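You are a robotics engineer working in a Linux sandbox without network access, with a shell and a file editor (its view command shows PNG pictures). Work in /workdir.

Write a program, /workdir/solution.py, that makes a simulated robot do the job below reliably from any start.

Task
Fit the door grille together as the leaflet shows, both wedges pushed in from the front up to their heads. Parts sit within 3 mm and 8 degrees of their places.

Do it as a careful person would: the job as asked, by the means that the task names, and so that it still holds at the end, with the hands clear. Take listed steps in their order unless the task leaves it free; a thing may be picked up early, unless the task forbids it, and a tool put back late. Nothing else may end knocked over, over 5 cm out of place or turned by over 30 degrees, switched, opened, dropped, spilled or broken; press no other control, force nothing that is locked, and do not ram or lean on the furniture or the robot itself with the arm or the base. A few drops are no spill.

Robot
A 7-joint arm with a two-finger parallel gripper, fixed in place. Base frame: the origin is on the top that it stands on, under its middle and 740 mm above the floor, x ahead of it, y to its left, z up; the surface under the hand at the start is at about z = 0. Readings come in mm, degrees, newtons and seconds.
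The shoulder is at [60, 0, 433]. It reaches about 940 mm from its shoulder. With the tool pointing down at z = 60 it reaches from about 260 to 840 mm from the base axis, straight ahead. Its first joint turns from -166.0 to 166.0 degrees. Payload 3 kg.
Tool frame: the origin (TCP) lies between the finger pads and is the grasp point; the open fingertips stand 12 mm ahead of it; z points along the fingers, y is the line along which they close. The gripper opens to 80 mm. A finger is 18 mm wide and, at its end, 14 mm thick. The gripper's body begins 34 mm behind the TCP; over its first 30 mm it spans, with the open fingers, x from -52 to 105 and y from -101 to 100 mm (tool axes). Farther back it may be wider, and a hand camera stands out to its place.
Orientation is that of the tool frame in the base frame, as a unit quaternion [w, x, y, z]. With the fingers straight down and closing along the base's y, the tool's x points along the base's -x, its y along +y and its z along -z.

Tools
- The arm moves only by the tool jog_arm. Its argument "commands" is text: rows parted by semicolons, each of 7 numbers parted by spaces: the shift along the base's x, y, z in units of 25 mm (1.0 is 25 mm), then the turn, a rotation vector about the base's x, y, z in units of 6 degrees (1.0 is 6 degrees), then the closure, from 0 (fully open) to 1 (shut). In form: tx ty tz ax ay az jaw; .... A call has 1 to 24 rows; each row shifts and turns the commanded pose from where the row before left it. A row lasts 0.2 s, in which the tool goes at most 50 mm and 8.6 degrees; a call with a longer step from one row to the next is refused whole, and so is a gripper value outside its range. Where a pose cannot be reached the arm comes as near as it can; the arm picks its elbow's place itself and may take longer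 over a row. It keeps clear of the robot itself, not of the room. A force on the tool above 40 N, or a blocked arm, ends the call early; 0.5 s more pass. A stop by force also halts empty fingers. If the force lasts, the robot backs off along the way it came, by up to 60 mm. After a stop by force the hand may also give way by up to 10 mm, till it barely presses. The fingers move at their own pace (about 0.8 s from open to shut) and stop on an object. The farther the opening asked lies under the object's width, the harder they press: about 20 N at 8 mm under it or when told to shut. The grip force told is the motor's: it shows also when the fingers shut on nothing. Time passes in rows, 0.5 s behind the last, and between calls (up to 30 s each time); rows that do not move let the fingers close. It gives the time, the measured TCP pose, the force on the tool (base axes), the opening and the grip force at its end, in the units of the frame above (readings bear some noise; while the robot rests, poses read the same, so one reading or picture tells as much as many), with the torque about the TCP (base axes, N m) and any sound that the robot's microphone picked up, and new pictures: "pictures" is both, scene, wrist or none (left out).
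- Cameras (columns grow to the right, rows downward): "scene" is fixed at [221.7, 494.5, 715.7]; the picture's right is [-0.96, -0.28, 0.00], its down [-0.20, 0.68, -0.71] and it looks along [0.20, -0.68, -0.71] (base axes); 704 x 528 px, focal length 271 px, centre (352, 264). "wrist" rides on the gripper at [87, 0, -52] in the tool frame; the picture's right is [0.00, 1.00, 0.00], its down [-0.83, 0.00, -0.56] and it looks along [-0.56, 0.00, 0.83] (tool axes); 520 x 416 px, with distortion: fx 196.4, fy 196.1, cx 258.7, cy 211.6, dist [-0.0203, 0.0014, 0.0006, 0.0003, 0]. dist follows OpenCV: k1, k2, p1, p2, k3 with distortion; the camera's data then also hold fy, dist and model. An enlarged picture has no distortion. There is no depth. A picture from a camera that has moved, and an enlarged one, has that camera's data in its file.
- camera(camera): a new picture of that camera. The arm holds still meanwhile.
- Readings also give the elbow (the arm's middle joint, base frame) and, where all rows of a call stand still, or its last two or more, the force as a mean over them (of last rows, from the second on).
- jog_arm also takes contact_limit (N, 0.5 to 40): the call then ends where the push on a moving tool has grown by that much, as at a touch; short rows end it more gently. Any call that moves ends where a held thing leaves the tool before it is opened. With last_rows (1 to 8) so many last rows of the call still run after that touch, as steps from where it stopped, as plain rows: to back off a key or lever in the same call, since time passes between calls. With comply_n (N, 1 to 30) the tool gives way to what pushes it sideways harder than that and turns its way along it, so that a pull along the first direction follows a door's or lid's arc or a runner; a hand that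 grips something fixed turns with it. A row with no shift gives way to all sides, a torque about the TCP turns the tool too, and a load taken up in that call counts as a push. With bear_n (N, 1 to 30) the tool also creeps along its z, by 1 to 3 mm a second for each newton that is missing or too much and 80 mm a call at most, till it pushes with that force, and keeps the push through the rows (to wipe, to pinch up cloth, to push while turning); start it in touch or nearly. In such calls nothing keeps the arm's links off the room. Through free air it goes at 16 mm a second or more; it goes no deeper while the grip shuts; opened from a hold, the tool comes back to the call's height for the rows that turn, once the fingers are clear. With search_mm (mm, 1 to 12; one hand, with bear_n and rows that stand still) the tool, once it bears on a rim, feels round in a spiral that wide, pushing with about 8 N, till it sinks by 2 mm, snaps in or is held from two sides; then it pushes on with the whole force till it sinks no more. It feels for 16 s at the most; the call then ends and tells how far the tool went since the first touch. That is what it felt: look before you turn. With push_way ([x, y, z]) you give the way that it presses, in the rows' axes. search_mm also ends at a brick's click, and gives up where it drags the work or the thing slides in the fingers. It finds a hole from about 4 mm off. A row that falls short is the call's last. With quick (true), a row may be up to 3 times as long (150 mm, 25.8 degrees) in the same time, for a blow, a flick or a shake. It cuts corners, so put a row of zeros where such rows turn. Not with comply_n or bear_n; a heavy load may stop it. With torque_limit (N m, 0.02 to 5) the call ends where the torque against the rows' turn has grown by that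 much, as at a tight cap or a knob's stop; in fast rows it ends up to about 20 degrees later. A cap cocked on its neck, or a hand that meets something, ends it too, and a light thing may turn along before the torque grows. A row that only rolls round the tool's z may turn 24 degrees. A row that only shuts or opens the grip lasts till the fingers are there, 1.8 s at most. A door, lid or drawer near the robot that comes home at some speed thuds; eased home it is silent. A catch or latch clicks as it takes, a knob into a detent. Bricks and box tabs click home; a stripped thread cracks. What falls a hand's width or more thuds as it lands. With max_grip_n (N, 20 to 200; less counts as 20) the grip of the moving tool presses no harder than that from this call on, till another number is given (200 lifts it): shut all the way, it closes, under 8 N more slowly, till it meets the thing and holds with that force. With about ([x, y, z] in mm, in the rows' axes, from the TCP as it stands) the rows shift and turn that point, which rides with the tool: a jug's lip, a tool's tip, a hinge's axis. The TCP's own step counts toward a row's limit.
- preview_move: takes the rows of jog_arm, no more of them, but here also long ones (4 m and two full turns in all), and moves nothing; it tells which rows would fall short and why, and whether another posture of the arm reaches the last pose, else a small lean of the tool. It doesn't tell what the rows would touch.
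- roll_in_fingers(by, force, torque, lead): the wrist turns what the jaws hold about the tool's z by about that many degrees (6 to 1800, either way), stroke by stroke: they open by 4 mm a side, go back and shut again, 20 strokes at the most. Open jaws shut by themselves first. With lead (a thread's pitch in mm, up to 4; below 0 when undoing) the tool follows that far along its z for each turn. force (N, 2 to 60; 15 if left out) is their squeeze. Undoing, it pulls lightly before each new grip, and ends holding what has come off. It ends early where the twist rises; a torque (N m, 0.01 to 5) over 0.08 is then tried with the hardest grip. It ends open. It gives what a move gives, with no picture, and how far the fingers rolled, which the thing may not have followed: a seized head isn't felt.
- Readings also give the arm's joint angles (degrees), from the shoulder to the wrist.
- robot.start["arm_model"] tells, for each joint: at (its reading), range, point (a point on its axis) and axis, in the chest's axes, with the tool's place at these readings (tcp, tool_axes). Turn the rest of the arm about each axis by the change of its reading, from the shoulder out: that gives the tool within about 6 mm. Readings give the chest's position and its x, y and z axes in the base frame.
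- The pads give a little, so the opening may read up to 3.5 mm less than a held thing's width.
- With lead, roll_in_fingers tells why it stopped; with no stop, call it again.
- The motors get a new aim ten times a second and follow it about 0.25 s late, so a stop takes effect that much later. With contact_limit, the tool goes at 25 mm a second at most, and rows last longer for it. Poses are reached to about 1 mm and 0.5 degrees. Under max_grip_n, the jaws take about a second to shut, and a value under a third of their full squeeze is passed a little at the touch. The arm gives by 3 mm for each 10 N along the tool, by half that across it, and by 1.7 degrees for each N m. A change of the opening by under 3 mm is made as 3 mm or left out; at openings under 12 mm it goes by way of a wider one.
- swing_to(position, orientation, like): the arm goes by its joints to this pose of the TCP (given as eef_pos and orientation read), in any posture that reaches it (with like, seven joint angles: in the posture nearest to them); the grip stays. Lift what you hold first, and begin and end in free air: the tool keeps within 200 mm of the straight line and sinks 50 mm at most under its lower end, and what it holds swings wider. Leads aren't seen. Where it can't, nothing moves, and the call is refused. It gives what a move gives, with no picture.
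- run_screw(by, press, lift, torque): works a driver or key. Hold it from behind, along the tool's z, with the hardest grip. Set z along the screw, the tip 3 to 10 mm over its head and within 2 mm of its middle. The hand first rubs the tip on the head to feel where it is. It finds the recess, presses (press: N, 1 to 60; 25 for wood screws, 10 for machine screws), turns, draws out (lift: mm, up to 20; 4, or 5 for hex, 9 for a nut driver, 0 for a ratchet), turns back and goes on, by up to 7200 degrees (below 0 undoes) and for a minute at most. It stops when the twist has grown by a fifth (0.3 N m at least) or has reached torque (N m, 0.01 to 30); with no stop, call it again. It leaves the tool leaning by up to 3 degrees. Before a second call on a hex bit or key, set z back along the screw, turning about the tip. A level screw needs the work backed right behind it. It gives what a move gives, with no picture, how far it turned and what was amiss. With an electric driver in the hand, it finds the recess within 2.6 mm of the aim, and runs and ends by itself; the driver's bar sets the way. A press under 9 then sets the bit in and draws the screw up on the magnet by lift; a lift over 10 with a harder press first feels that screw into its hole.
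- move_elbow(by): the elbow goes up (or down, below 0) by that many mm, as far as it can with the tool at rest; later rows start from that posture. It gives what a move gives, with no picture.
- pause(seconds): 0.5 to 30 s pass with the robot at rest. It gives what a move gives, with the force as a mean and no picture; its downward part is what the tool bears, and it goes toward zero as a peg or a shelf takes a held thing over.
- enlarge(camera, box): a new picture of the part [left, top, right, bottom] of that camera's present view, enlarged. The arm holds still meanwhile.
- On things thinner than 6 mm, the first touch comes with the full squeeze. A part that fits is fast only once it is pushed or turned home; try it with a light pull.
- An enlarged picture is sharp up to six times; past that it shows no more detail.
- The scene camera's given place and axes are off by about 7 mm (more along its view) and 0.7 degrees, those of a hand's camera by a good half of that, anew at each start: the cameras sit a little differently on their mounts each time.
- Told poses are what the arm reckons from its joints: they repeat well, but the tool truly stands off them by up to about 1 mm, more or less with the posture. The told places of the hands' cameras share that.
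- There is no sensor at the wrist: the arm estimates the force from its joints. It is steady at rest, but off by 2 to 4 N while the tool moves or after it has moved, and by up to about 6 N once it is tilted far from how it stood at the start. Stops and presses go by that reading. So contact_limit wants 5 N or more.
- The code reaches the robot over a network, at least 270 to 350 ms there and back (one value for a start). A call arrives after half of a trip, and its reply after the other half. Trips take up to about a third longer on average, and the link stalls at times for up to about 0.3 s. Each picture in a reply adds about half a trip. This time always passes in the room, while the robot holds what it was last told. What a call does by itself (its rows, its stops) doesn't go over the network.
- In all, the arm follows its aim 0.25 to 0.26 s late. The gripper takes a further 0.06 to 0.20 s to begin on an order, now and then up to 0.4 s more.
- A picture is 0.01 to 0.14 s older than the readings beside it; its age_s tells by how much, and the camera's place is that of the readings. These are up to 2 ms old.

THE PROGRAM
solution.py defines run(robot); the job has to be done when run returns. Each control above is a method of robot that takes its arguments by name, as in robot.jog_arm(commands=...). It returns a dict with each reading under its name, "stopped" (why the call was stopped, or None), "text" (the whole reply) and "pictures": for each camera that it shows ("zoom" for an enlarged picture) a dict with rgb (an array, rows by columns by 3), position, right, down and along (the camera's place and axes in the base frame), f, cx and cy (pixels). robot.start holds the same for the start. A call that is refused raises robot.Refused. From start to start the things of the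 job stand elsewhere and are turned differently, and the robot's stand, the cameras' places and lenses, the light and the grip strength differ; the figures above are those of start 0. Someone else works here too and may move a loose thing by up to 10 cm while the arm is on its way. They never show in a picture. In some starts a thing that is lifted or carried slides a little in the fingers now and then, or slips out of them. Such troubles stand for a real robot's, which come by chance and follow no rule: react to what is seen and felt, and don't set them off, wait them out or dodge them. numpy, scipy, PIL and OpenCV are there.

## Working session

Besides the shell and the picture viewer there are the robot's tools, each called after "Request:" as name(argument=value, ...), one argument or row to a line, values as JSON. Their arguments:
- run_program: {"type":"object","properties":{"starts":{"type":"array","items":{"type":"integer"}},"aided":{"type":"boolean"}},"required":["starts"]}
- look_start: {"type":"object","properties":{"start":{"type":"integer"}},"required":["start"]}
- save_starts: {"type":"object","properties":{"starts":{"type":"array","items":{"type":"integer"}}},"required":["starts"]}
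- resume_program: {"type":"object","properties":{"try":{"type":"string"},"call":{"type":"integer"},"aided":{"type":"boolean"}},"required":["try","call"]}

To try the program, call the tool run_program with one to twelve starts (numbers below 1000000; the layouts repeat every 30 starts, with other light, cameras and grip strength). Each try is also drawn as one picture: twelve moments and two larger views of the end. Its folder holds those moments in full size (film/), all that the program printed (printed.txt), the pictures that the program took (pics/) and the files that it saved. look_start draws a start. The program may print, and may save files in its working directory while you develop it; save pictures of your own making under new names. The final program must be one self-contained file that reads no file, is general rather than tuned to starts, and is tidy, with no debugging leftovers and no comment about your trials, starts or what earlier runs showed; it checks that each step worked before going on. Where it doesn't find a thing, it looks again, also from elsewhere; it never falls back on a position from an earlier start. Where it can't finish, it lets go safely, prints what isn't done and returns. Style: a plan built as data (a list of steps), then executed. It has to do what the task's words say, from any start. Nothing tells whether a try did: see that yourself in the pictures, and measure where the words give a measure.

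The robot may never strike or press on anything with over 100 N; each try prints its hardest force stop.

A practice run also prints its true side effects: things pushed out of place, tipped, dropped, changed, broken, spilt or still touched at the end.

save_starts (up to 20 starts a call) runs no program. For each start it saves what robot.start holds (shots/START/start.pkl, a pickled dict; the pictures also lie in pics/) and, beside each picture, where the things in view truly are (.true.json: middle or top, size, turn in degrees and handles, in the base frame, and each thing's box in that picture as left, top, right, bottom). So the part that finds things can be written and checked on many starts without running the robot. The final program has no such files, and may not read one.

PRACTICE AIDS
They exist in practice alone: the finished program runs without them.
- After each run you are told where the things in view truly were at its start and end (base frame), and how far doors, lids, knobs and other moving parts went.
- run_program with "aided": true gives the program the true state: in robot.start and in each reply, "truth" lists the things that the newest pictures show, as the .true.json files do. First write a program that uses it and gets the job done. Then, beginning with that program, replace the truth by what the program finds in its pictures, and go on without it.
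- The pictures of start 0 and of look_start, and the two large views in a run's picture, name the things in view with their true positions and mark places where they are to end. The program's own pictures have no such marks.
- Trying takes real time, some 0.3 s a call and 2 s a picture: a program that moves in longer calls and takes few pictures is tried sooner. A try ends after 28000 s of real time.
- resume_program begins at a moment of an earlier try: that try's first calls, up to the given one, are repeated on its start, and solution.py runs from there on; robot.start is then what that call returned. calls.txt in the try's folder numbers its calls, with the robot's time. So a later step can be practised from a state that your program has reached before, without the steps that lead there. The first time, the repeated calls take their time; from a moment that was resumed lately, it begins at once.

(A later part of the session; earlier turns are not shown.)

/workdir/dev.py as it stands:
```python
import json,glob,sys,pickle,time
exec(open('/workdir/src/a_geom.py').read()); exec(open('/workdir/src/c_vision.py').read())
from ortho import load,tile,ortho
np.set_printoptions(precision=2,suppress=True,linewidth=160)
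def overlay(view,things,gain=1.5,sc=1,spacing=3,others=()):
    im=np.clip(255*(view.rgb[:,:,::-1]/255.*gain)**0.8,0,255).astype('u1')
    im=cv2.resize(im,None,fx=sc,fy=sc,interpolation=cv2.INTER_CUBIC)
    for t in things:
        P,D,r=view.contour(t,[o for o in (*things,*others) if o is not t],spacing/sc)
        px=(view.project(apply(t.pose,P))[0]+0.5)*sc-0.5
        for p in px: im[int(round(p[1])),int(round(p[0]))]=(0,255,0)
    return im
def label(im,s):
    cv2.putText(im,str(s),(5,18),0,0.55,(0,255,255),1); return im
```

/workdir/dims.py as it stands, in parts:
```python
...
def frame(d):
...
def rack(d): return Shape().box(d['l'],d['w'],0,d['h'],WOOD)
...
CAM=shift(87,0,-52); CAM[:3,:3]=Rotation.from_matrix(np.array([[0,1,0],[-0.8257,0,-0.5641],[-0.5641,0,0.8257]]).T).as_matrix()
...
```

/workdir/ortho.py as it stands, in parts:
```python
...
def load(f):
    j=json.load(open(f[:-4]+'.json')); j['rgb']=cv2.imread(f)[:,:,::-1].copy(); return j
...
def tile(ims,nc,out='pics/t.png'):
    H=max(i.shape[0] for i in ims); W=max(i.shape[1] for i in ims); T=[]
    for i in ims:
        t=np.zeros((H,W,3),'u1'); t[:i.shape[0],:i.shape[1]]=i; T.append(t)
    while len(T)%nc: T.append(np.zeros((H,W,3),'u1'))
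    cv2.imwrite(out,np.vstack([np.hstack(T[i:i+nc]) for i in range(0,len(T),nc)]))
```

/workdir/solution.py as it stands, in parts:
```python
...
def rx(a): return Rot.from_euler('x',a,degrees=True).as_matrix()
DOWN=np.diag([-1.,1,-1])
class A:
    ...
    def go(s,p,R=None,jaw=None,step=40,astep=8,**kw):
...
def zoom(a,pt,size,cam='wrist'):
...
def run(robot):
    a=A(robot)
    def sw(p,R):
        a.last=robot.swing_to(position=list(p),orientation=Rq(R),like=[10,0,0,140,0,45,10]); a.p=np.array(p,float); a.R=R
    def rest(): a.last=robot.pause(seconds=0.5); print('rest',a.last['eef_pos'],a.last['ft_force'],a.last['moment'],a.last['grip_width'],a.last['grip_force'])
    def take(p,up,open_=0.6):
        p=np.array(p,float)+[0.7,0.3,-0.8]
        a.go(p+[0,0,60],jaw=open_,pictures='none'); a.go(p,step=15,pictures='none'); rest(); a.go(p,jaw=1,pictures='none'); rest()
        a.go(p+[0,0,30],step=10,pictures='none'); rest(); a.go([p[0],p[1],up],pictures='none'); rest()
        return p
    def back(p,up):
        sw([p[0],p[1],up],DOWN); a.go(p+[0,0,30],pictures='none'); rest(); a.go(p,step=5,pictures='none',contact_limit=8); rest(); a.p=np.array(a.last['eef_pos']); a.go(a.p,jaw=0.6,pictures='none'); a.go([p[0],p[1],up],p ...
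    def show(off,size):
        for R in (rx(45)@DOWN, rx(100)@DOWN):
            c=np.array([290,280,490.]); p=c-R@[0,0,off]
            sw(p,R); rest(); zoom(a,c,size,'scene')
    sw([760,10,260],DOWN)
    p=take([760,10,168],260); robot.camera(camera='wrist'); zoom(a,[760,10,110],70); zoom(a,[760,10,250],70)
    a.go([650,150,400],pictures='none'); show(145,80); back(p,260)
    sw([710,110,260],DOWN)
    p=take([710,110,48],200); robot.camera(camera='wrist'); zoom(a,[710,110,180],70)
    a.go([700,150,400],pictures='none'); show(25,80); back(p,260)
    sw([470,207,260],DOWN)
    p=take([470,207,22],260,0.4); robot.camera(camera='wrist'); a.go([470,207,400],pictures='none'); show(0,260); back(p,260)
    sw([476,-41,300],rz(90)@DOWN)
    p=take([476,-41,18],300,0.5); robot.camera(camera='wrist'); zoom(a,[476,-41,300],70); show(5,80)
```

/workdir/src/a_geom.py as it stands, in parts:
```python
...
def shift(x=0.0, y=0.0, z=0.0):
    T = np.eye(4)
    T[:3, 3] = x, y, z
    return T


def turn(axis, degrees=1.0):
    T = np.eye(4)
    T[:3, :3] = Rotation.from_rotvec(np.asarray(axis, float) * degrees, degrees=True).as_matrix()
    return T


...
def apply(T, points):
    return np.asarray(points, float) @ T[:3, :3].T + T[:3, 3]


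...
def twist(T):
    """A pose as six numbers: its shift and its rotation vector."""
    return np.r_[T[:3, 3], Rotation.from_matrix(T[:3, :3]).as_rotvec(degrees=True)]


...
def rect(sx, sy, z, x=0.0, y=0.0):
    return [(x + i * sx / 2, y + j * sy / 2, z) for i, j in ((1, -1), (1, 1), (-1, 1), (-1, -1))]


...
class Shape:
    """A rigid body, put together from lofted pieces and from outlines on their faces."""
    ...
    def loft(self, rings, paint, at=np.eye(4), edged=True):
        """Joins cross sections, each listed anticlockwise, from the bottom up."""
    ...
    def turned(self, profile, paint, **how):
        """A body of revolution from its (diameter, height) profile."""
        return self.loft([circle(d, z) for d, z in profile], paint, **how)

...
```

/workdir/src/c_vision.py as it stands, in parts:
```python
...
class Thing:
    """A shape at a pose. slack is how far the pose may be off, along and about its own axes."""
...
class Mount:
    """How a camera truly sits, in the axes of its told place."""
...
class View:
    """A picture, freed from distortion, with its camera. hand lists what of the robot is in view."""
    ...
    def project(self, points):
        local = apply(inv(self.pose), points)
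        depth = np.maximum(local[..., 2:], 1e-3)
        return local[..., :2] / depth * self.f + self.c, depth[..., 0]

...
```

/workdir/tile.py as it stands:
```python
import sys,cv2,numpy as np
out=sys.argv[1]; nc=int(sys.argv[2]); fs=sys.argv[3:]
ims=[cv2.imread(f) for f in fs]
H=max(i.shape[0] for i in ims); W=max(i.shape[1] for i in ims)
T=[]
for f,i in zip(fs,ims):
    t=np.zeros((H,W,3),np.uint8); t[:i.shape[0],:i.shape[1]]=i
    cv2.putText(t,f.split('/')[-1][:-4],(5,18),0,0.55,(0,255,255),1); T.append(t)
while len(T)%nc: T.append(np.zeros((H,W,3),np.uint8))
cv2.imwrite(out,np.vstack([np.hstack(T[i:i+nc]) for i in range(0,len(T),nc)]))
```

Request:
run_program(
  starts=[0],
)

```text
start 0: the program crashed; ended at 25 s after 18 calls; force stops 0; side effects: picket is still touched; picture: runs/007_start0/film.png
truly, at the start (base frame, mm): twisted picket middle [815.0, 10.0, 95.0], turned 180.0 degrees; ball finial middle [476.0, -41.0, 21.0], turned 157.0 degrees; beaded picket middle [705.0, 10.0, 95.0], turned -180.0 degrees; bud finial middle [239.0, 275.0, 22.0], turned -32.0 degrees; twisted picket middle [760.0, 10.0, 95.0], turned 180.0 degrees; ball finial middle [270.0, 67.0, 21.0], turned 71.0 degrees; copper ring middle [790.0, 170.0, 29.0], turned 180.0 degrees; copper ring middle [790.0, 110.0, 29.0], turned 180.0 degrees; copper ring middle [710.0, 170.0, 29.0], turned 180.0 degrees; copper ring middle [710.0, 110.0, 29.0], turned 180.0 degrees; slotted rail middle [449.0, 153.0, 16.0], turned 179.0 degrees; cap rail middle [470.0, 207.0, 16.0], turned 180.0 degrees; brass wedge middle [301.0, 255.0, 10.0], turned 179.0 degrees; brass wedge middle [190.0, 153.0, 10.0], turned -168.0 degrees; leaflet middle [570.0, -242.0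, 133.0], turned 179.0 degrees
truly, at the end (base frame, mm): twisted picket middle [815.0, 10.0, 95.0], turned 180.0 degrees; ball finial middle [476.0, -41.0, 21.0], turned 157.0 degrees; beaded picket middle [705.0, 10.0, 95.0], turned -180.0 degrees; bud finial middle [239.0, 275.0, 22.0], turned -32.0 degrees; twisted picket middle [290.0, 228.0, 541.0], turned -180.0 degrees; ball finial middle [270.0, 67.0, 21.0], turned 71.0 degrees; copper ring middle [790.0, 170.0, 29.0], turned 180.0 degrees; copper ring middle [790.0, 110.0, 29.0], turned 180.0 degrees; copper ring middle [710.0, 170.0, 29.0], turned 180.0 degrees; copper ring middle [710.0, 110.0, 29.0], turned 180.0 degrees; slotted rail middle [449.0, 153.0, 16.0], turned 179.0 degrees; cap rail middle [470.0, 207.0, 16.0], turned 180.0 degrees; brass wedge middle [301.0, 255.0, 10.0], turned 179.0 degrees; brass wedge middle [190.0, 153.0, 10.0], turned -168.0 degrees
 [0.0, 0.002, 1.0, 0.001] | ft_force: [1.5, -0.3, -2.1] | moment: [0.1, 0.16, -0.1] | grip_width: 9.8 | grip_force: 19.7 | joint angles: [2.7, 43.2, -2.2, 90.1, 2.2, 46.7, -0.3] | elbow: [335.9, 10.2, 607.0] | joints allow a turn about the tool's z of: [140.0, -230.0] | chest position: [-0.0, -0.1, 433.2] | chest axes: [[1.0, 0.0, 0.0], [0.0, 1.0, 0.0], [0.0, 0.0, 1.0]]
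rest [760.6, 10.1, 197.3] [1.6, -0.8, -1.9] [0.17, 0.19, -0.09] 9.8 20.0
[760.7  10.3 260. ] time_s: 14.4 | eef_pos: [760.1, 10.1, 260.0] | orientation: [0.0, 0.002, 1.0, 0.001] | ft_force: [0.7, -1.0, -1.7] | moment: [0.11, 0.04, -0.04] | grip_width: 9.8 | grip_force: 19.8 | joint angles: [2.8, 37.3, -2.4, 90.1, 1.9, 52.7, -0.1] | elbow: [317.1, 8.9, 635.0] | joints allow a turn about the tool's z of: [140.0, -230.0] | chest position: [-0.0, -0.1, 433.2] | chest axes: [[1.0, 0.0, -0.0001], [0.0, 1.0, 0.0], [0.0001, 0.0, 1.0]]
rest [760.4, 10.2, 260.2] [0.7, -1.0, -1.6] [0.14, 0.04, -0.04] 9.8 20.3
[650. 150. 400.] time_s: 19.6 | eef_pos: [649.8, 150.4, 399.4] | orientation: [0.0, 0.001, 1.0, 0.001] | ft_force: [1.0, -0.9, -0.3] | moment: [0.05, 0.18, -0.1] | grip_width: 9.8 | grip_force: 19.8 | joint angles: [13.1, 11.9, 1.2, 107.8, -0.1, 60.2, 14.5] | elbow: [202.2, 34.9, 725.1] | joints allow a turn about the tool's z of: [100.0, -230.0] | chest position: [-0.0, -0.1, 433.2] | chest axes: [[1.0, 0.0001, 0.0], [-0.0001, 1.0, 0.0], [0.0, 0.0, 1.0]]
rest [289.9, 177.5, 592.6] [2.2, -0.2, 0.3] [-0.26, 0.05, 0.09] 9.8 20.0
Traceback (most recent call last):
  File "solution.py", line 59, in run
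    a.go([650,150,400],pictures='none'); show(145,80); back(p,260)
                                         ~~~~^^^^^^^^
  File "solution.py", line 56, in show
    sw(p,R); rest(); zoom(a,c,size,'scene')
    ~~^^^^^
  File "solution.py", line 44, in sw
    a.last=robot.swing_to(position=list(p),orientation=Rq(R),like=[10,0,0,140,0,45,10]); a.p=np.array(p,float); a.R=R
           ~~~~~~~~~~~~~~^^^^^^^^^^^^^^^^^^^^^^^^^^^^^^^^^^^^^^^^^^^^^^^^^^^^^^^^^^^^^^
Refused: it found no way there; nothing moved
```

```bash
cd /workdir; R=$(ls -d runs/* | tail -1); grep -v '^\[' $R/printed.txt | cut -c1-200; python3 tile.py pics/t.png 4 $(ls $R/pics/*.png | tail -n +3)
```

```text
rest [760.3, 10.2, 167.7] [0.4, -0.6, 1.8] [0.1, 0.05, 0.0] 31.7 0.0
rest [760.3, 10.3, 167.7] [0.3, -0.4, 1.8] [0.13, 0.03, -0.01] 9.8 20.2
rest [760.6, 10.1, 197.3] [1.6, -0.8, -1.9] [0.17, 0.19, -0.09] 9.8 20.0
rest [760.4, 10.2, 260.2] [0.7, -1.0, -1.6] [0.14, 0.04, -0.04] 9.8 20.3
rest [289.9, 177.5, 592.6] [2.2, -0.2, 0.3] [-0.26, 0.05, 0.09] 9.8 20.0
Traceback (most recent call last):
  File "solution.py", line 59, in run
    a.go([650,150,400],pictures='none'); show(145,80); back(p,260)
                                         ~~~~^^^^^^^^
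  File "solution.py", line 56, in show
    sw(p,R); rest(); zoom(a,c,size,'scene')
    ~~^^^^^
  File "solution.py", line 44, in sw
    a.last=robot.swing_to(position=list(p),orientation=Rq(R),like=[10,0,0,140,0,45,10]); a.p=np.array(p,float); a.R=R
           ~~~~~~~~~~~~~~^^^^^^^^^^^^^^^^^^^^^^^^^^^^^^^^^^^^^^^^^^^^^^^^^^^^^^^^^^^^^^
Refused: it found no way there; nothing moved
```

View /workdir/pics/t.png

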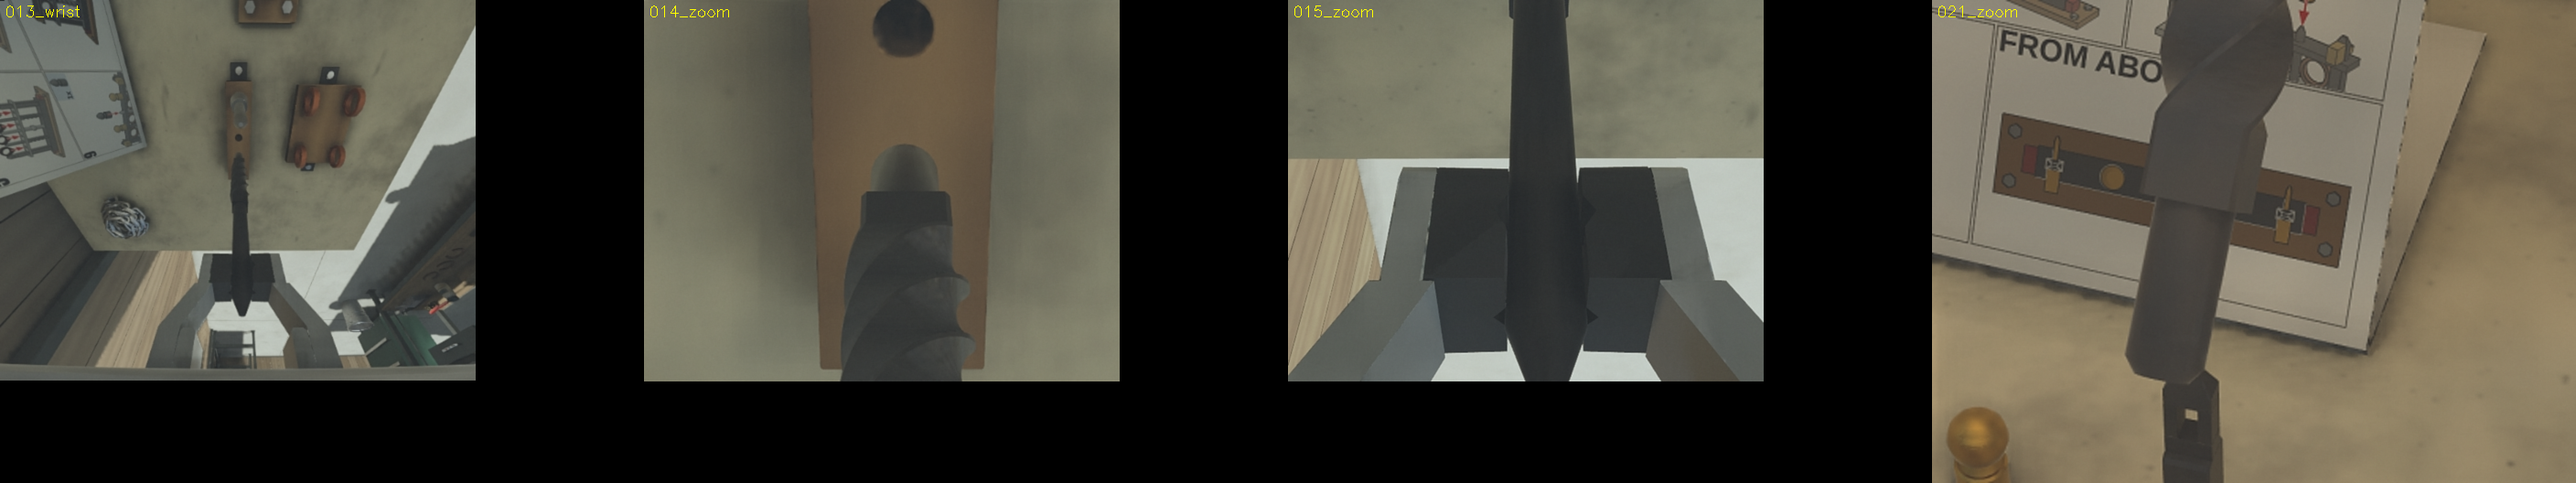

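```bash
cd /workdir; python3 - <<'EOF'
s=open('solution.py').read()
s=s.replace("for R in (rx(45)@DOWN, rx(100)@DOWN):","for R in (rx(40)@DOWN, rx(75)@DOWN):").replace("c=np.array([290,280,490.])","c=np.array([330,300,450.])")
s=s.replace("            sw(p,R); rest(); zoom(a,c,size,'scene')","            try: sw(p,R); rest(); zoom(a,c,size,'scene')\n            except robot.Refused as e: print('refused',e)")
s=s.replace("p=take([760,10,168],260); robot.camera(camera='wrist'); zoom(a,[760,10,110],70); zoom(a,[760,10,250],70)\n    a.go([650,150,400],pictures='none'); show(145,80); back(p,260)","pass")
open('solution.py','w').write(s)
EOF
```

```text
(no output)
```

Request:
run_program(
  starts=[0],
)

```text
start 0: the program ran to its end; ended at 114 s after 70 calls; force stops 0; side effects: finial is still touched; picture: runs/008_start0/film.png
truly, at the start (base frame, mm): twisted picket middle [815.0, 10.0, 95.0], turned 180.0 degrees; ball finial middle [476.0, -41.0, 21.0], turned 157.0 degrees; beaded picket middle [705.0, 10.0, 95.0], turned -180.0 degrees; bud finial middle [239.0, 275.0, 22.0], turned -32.0 degrees; twisted picket middle [760.0, 10.0, 95.0], turned 180.0 degrees; ball finial middle [270.0, 67.0, 21.0], turned 71.0 degrees; copper ring middle [790.0, 170.0, 29.0], turned 180.0 degrees; copper ring middle [790.0, 110.0, 29.0], turned 180.0 degrees; copper ring middle [710.0, 170.0, 29.0], turned 180.0 degrees; copper ring middle [710.0, 110.0, 29.0], turned 180.0 degrees; slotted rail middle [449.0, 153.0, 16.0], turned 179.0 degrees; cap rail middle [470.0, 207.0, 16.0], turned 180.0 degrees; brass wedge middle [301.0, 255.0, 10.0], turned 179.0 degrees; brass wedge middle [190.0, 153.0, 10.0], turned -168.0 degrees; leaflet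 middle [570.0, -242.0, 133.0], turned 179.0 degrees
truly, at the end (base frame, mm): twisted picket middle [815.0, 10.0, 95.0], turned 180.0 degrees; ball finial middle [330.0, 291.0, 453.0], turned 31.0 degrees; beaded picket middle [705.0, 10.0, 95.0], turned -169.0 degrees; bud finial middle [239.0, 275.0, 22.0], turned -32.0 degrees; twisted picket middle [760.0, 10.0, 95.0], turned 180.0 degrees; ball finial middle [270.0, 67.0, 21.0], turned 71.0 degrees; copper ring middle [790.0, 170.0, 29.0], turned 180.0 degrees; copper ring middle [790.0, 110.0, 29.0], turned 180.0 degrees; copper ring middle [710.0, 170.0, 29.0], turned 180.0 degrees; copper ring middle [710.0, 110.0, 29.0], turned -180.0 degrees; slotted rail middle [449.0, 153.0, 16.0], turned 179.0 degrees; cap rail middle [471.0, 207.0, 16.0], turned 180.0 degrees; brass wedge middle [301.0, 255.0, 10.0], turned 179.0 degrees; brass wedge middle [190.0, 153.0, 10.0], turned -168.0 degrees
 a turn about the tool's z of: [160.0, -170.0] | chest position: [-0.0, -0.1, 433.2] | chest axes: [[1.0, 0.0, 0.0], [0.0, 1.0, 0.0], [0.0, 0.0, 1.0]]
[476.7 -40.7  17.2] time_s: 91.8 | eef_pos: [476.9, -40.3, 17.3] | orientation: [-0.001, -0.706, 0.708, 0.0] | ft_force: [0.5, 0.1, 3.8] | moment: [0.08, 0.09, -0.03] | grip_width: 40.0 | grip_force: 0.1 | joint angles: [94.3, -83.3, -122.3, 133.8, -108.7, 62.4, -39.1] | elbow: [153.2, -312.9, 426.1] | joints allow a turn about the tool's z of: [160.0, -170.0] | chest position: [-0.0, -0.1, 433.2] | chest axes: [[1.0, 0.0, 0.0], [0.0, 1.0, 0.0], [0.0, 0.0, 1.0]]
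rest [476.6, -40.4, 17.3] [0.7, 0.1, 3.9] [0.07, 0.15, -0.03] 40.0 0.1
[476.7 -40.7  17.2] time_s: 94.7 | eef_pos: [476.7, -40.4, 17.3] | orientation: [-0.001, -0.706, 0.708, 0.0] | ft_force: [0.9, 0.3, 3.8] | mean force: [0.82, 0.05, 3.83] | moment: [0.05, 0.14, -0.01] | grip_width: 18.5 | grip_force: 19.8 | joint angles: [94.2, -83.3, -122.4, 133.8, -108.8, 62.4, -39.1] | elbow: [153.2, -312.9, 426.1] | joints allow a turn about the tool's z of: [160.0, -170.0] | chest position: [-0.0, -0.1, 433.2] | chest axes: [[1.0, 0.0, 0.0], [0.0, 1.0, 0.0], [0.0, 0.0, 1.0]]
rest [476.6, -40.4, 17.3] [0.9, 0.2, 3.8] [0.07, 0.14, -0.02] 18.5 19.6
[476.7 -40.7  47.2] time_s: 97.8 | eef_pos: [476.0, -40.7, 47.5] | orientation: [-0.001, -0.706, 0.708, 0.0] | ft_force: [0.6, -0.4, -1.2] | moment: [0.17, 0.11, -0.16] | grip_width: 18.5 | grip_force: 19.6 | joint angles: [92.5, -80.6, -118.9, 136.8, -105.3, 63.6, -39.5] | elbow: [145.8, -315.2, 444.9] | joints allow a turn about the tool's z of: [160.0, -170.0] | chest position: [-0.0, -0.1, 433.2] | chest axes: [[1.0, 0.0, 0.0], [0.0, 1.0, 0.0], [0.0, 0.0, 1.0]]
rest [476.1, -40.5, 47.3] [0.5, -0.1, -1.1] [0.15, 0.1, -0.15] 18.5 19.7
[476.7 -40.7 300. ] time_s: 101.5 | eef_pos: [475.9, -40.5, 300.0] | orientation: [-0.001, -0.706, 0.708, 0.0] | ft_force: [0.6, 1.2, -0.5] | moment: [-0.09, -0.06, -0.06] | grip_width: 18.5 | grip_force: 19.6 | joint angles: [78.2, -71.3, -80.4, 145.0, -71.5, 80.1, -46.7] | elbow: [79.1, -305.1, 547.1] | joints allow a turn about the tool's z of: [200.0, -160.0] | chest position: [-0.0, -0.1, 433.2] | chest axes: [[1.0, 0.0, 0.0], [0.0, 1.0, 0.0], [0.0, 0.0, 1.0]]
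rest [476.2, -40.5, 299.9] [0.5, 1.2, -0.6] [-0.09, -0.07, -0.05] 18.5 20.1
rest [330.2, 297.0, 453.9] [1.8, -1.3, 1.9] [-0.02, -0.02, 0.07] 18.5 20.0
rest [330.0, 295.4, 451.4] [1.6, -0.5, 2.6] [-0.36, -0.3, 0.01] 18.5 20.4
```

```bash
cd /workdir; R=$(ls -d runs/* | tail -1); grep -v '^\[' $R/printed.txt | cut -c1-200; python3 tile.py pics/t.png 4 $(ls $R/pics/*.png | tail -n +3)
```

```text
rest [711.3, 111.0, 47.1] [0.4, 1.9, 3.1] [-0.04, 0.0, -0.07] 31.7 0.2
rest [711.2, 111.2, 47.1] [0.4, 1.1, 2.9] [0.03, 0.17, -0.03] 7.8 19.8
rest [710.7, 110.1, 77.1] [0.8, -0.7, 0.2] [0.09, 0.1, -0.01] 7.8 20.4
rest [710.5, 110.3, 200.3] [1.3, 0.1, -0.9] [0.0, 0.06, 0.03] 7.8 19.5
rest [329.9, 283.9, 469.6] [2.4, -0.5, 1.8] [-0.2, 0.13, 0.06] 7.8 20.1
rest [329.8, 275.8, 456.6] [0.8, 0.4, 4.2] [-0.57, -0.24, -0.12] 7.8 20.1
rest [710.4, 110.3, 77.1] [0.0, 0.5, 1.6] [-0.03, -0.02, -0.03] 7.8 19.8
rest [710.5, 110.8, 47.0] [0.7, 0.3, 2.1] [0.03, 0.11, -0.11] 7.8 19.8
rest [470.1, 207.8, 21.6] [-0.4, 0.3, 2.7] [-0.01, -0.06, -0.01] 47.8 0.1
rest [470.0, 207.8, 21.5] [-0.9, -0.3, 3.3] [0.02, 0.1, 0.02] 28.0 20.7
rest [470.2, 207.7, 50.8] [0.6, -0.1, -3.7] [0.08, 0.02, -0.07] 28.0 19.6
rest [470.3, 207.6, 259.6] [0.3, -0.2, -1.9] [0.12, 0.08, -0.08] 28.0 20.1
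rest [329.9, 300.0, 449.7] [2.5, -0.9, -1.4] [-0.12, 0.01, 0.02] 28.0 19.4
rest [330.0, 300.4, 449.6] [1.2, 0.4, 0.4] [-0.37, -0.22, -0.08] 28.0 20.2
rest [470.3, 207.3, 51.1] [-0.1, -0.6, -1.3] [0.09, -0.06, 0.0] 28.0 20.1
rest [471.0, 207.5, 21.4] [1.2, 1.0, -1.1] [-0.13, 0.14, -0.06] 28.0 20.0
rest [476.6, -40.4, 17.3] [0.7, 0.1, 3.9] [0.07, 0.15, -0.03] 40.0 0.1
rest [476.6, -40.4, 17.3] [0.9, 0.2, 3.8] [0.07, 0.14, -0.02] 18.5 19.6
rest [476.1, -40.5, 47.3] [0.5, -0.1, -1.1] [0.15, 0.1, -0.15] 18.5 19.7
rest [476.2, -40.5, 299.9] [0.5, 1.2, -0.6] [-0.09, -0.07, -0.05] 18.5 20.1
rest [330.2, 297.0, 453.9] [1.8, -1.3, 1.9] [-0.02, -0.02, 0.07] 18.5 20.0
rest [330.0, 295.4, 451.4] [1.6, -0.5, 2.6] [-0.36, -0.3, 0.01] 18.5 20.4
```

View /workdir/pics/t.png

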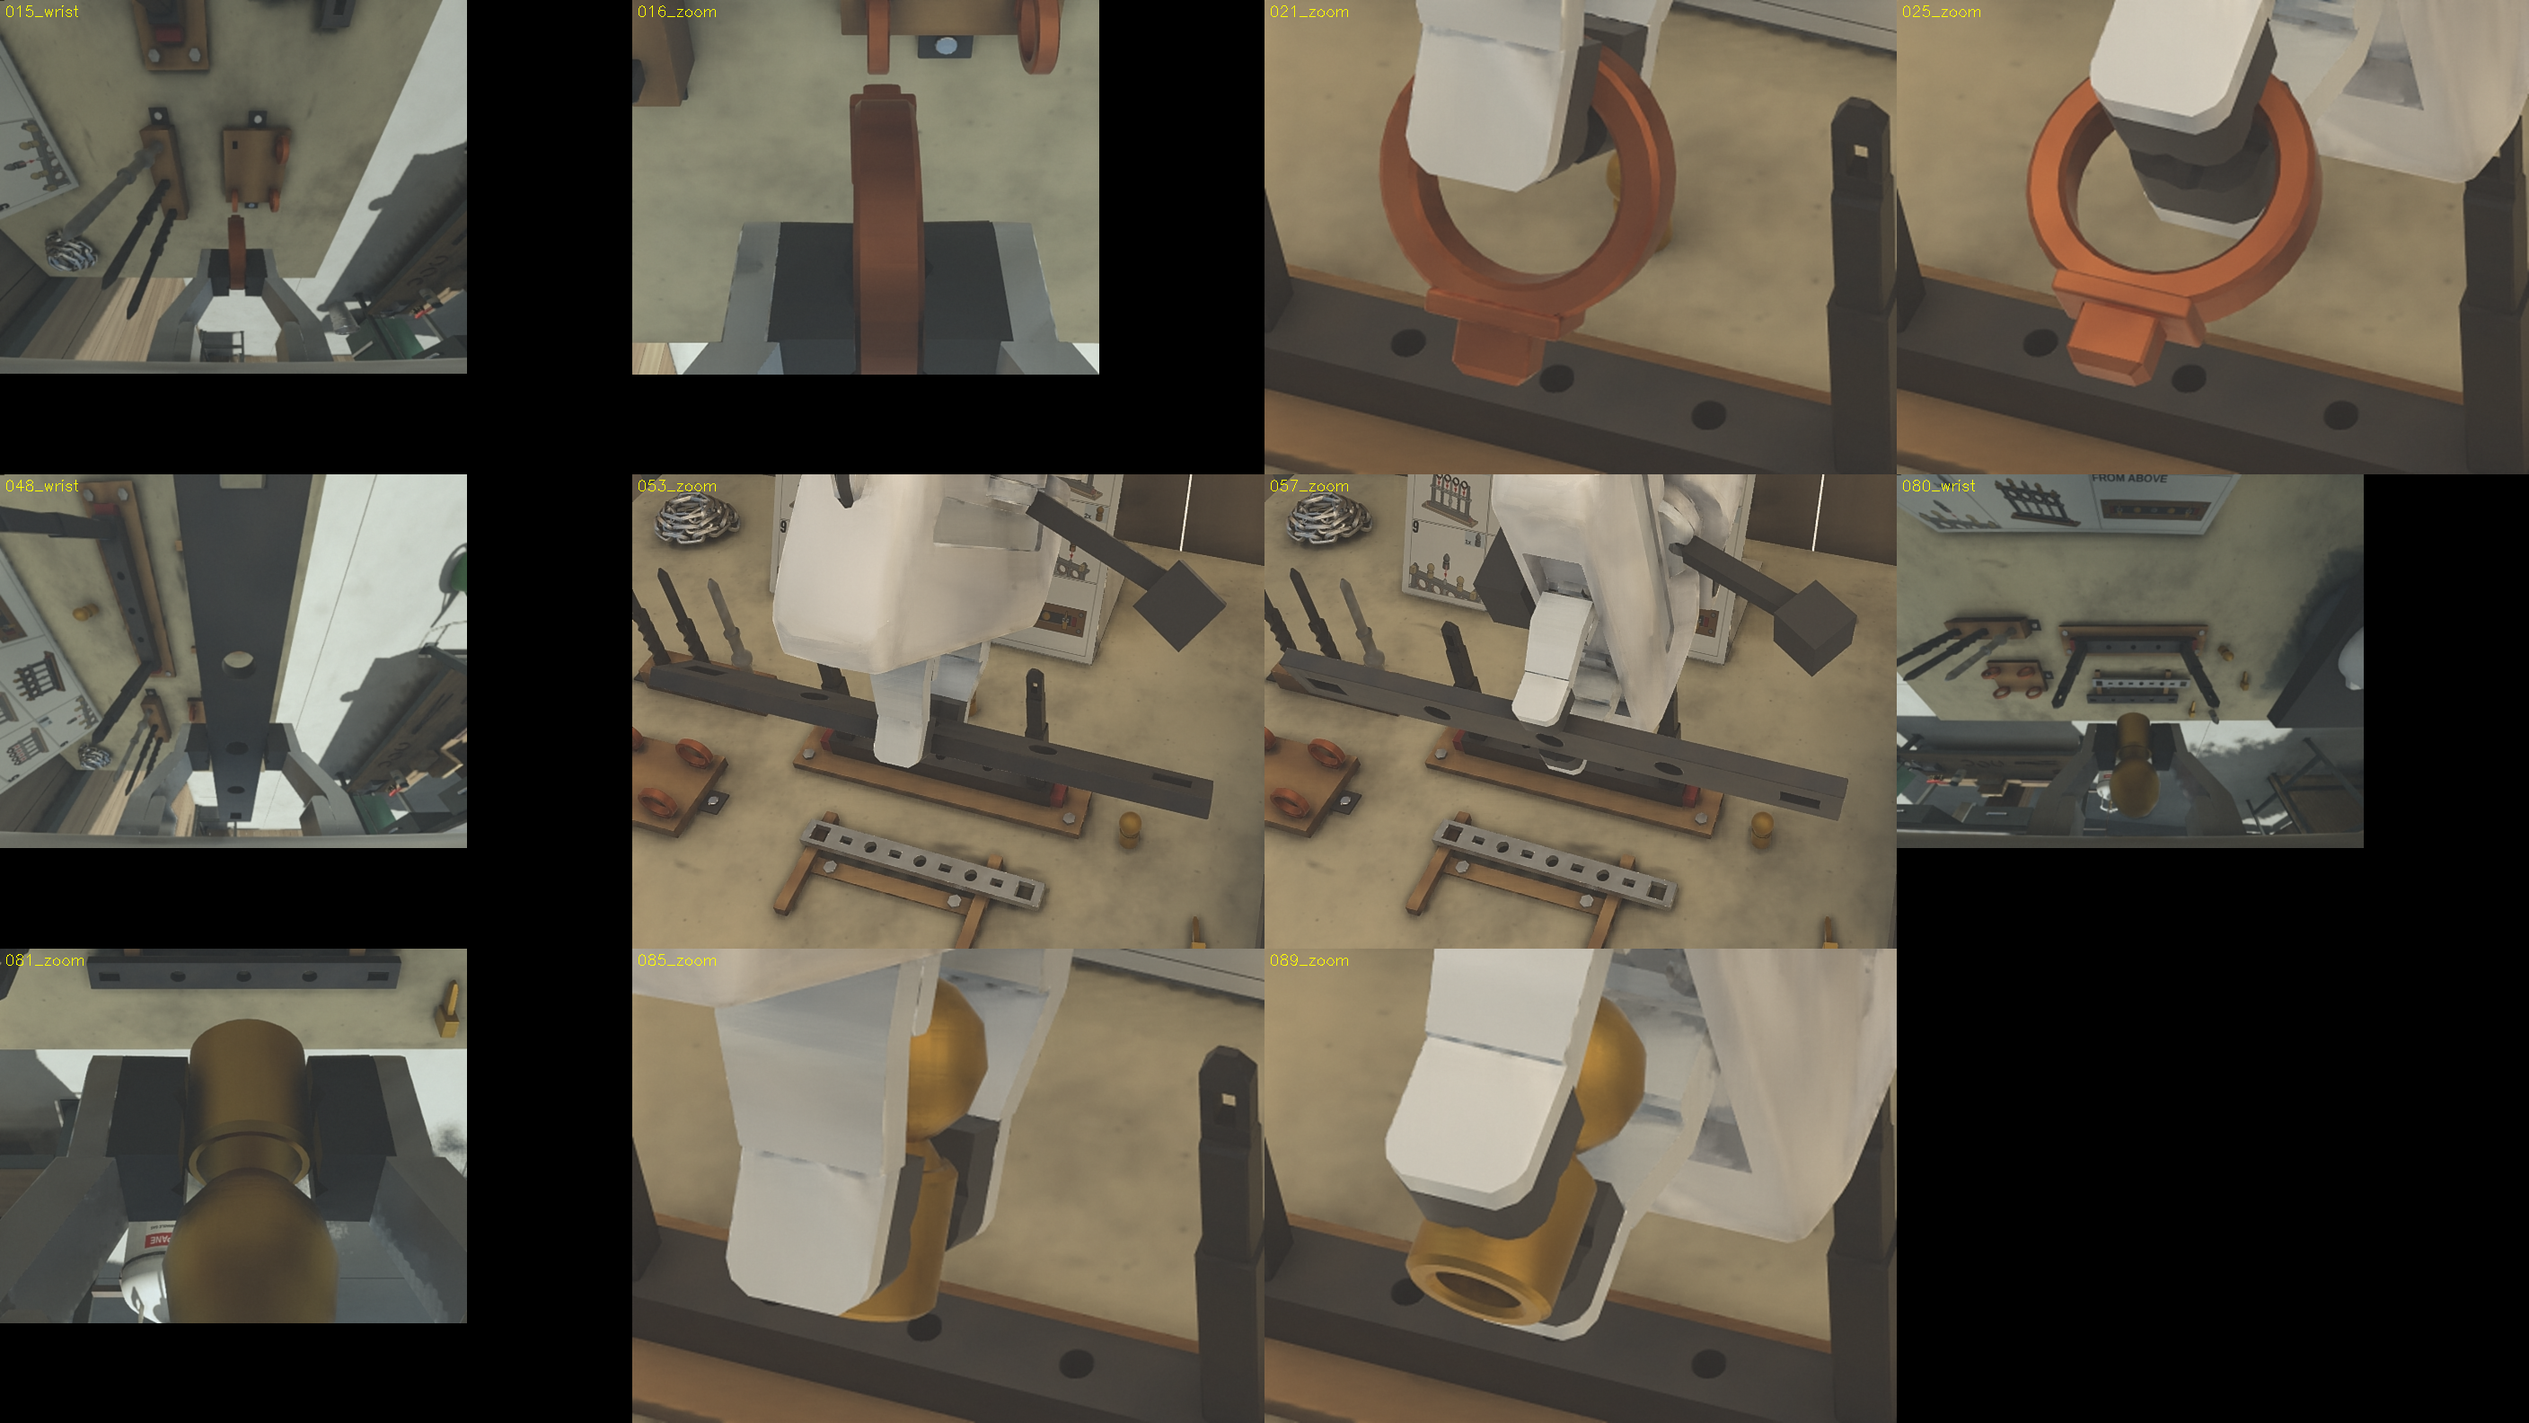

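```bash
cd /workdir
cat > d2.py <<'EOF'
from dims import *
Mp,L,sg=pickle.load(open('cal0.pkl','rb'))
M=Mount((1,1,1,.05,.05,.05),Mp)
def tool_of(v): return v.told@inv(CAM)
def finger(d,k=1):
    # inner face at y=0, outward +y
    return Shape().loft([rect(d['px'],d['py'],d['z0'],0,d['py']/2),rect(d['px'],d['py'],d['z1'],0,d['py']/2)],0).loft(
      [rect(d['x3'],d['t3'],-34,0,d['y3']),rect(d['px'],d['my'],d['z0'],0,d['py']+d['my']/2),rect(d['px'],d['my'],d['z1'],0,d['py']+d['my']/2)],0)
FG=dict(px=18,py=9.5,z0=-7,z1=11,my=4.5,x3=21,t3=10,y3=20)
ims=[]
def hand():
    s=Shape().loft([rect(44,204,-100),rect(44,204,-60),rect(40,200,-34)],0).turned([(88,-150),(88,-100)],0)
    s.box(28,28,-28,0,0,at=CAM).box(30,50,-95,-50,0,x=-37)
    return s
for f,w in (('007_start0/pics/015_zoom',9.8),('008_start0/pics/016_zoom',7.8),('008_start0/pics/081_zoom',18.5),('004_start0/pics/016_zoom',80)):
    v=View(load('runs/'+f+'.png'),M); T=tool_of(v)
    th=[Thing('f',finger(FG),T@turn(Z,a)@shift(y=w/2)) for a in (0,180)]
    ims.append(overlay(v,th))
S=Mount((7,7,7,.7,.7,.7))
d=pickle.load(open('shots/0/start.pkl','rb'))
fr=Thing('fr',frame(L[0][2]),L[0][1]); rk=[Thing('r',rack(L[i][2]),L[i][1]) for i in (3,4)]
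v=View(load('runs/002_start0/pics/002_zoom.png'),S); fit([fr]+rk,[v],mounts=[S],reaches=(20,15,10,8,5,3,2,1.5,1)); print(twist(S.pose))
DOWN=turn(Y,180)
for f,T,w in (('006_start0/pics/036',shift(350.2,200.1,380.3)@DOWN,80),('006_start0/pics/040',shift(350,200.1,380)@turn(Z,90)@DOWN,80),('006_start0/pics/049',shift(400,200,450)@turn(X,90)@DOWN,80),('008_start0/pics/057',shift(330,300.4,449.6)@turn(X,75)@DOWN,28)):
    v=View(load('runs/'+f+'_zoom.png'),S)
    ims.append(overlay(v,[Thing('h',hand(),T)]+[Thing('f',finger(FG),T@turn(Z,a)@shift(y=w/2)) for a in (0,180)],gain=1,spacing=2))
v=View(load('runs/008_start0/pics/021_zoom.png'),S); T=shift(329.9,283.9,469.6)@turn(X,40)
P=lambda a,b:apply(T,np.stack([a,0*a+3,b],-1))
A,B=np.meshgrid(np.arange(-25,25,.1),np.arange(5,-48,-.1)); px=v.project(P(A,B))[0]
im=cv2.remap(v.rgb[:,:,::-1].copy(),px.astype('f4'),None,cv2.INTER_LINEAR); im[::50,:,1]=150; im[:,::50,1]=150; ims.append(im)
tile(ims,3)
EOF
python3 d2.py
```

```text
[21.63 11.35 -5.64  0.92 -0.86  0.36]
```

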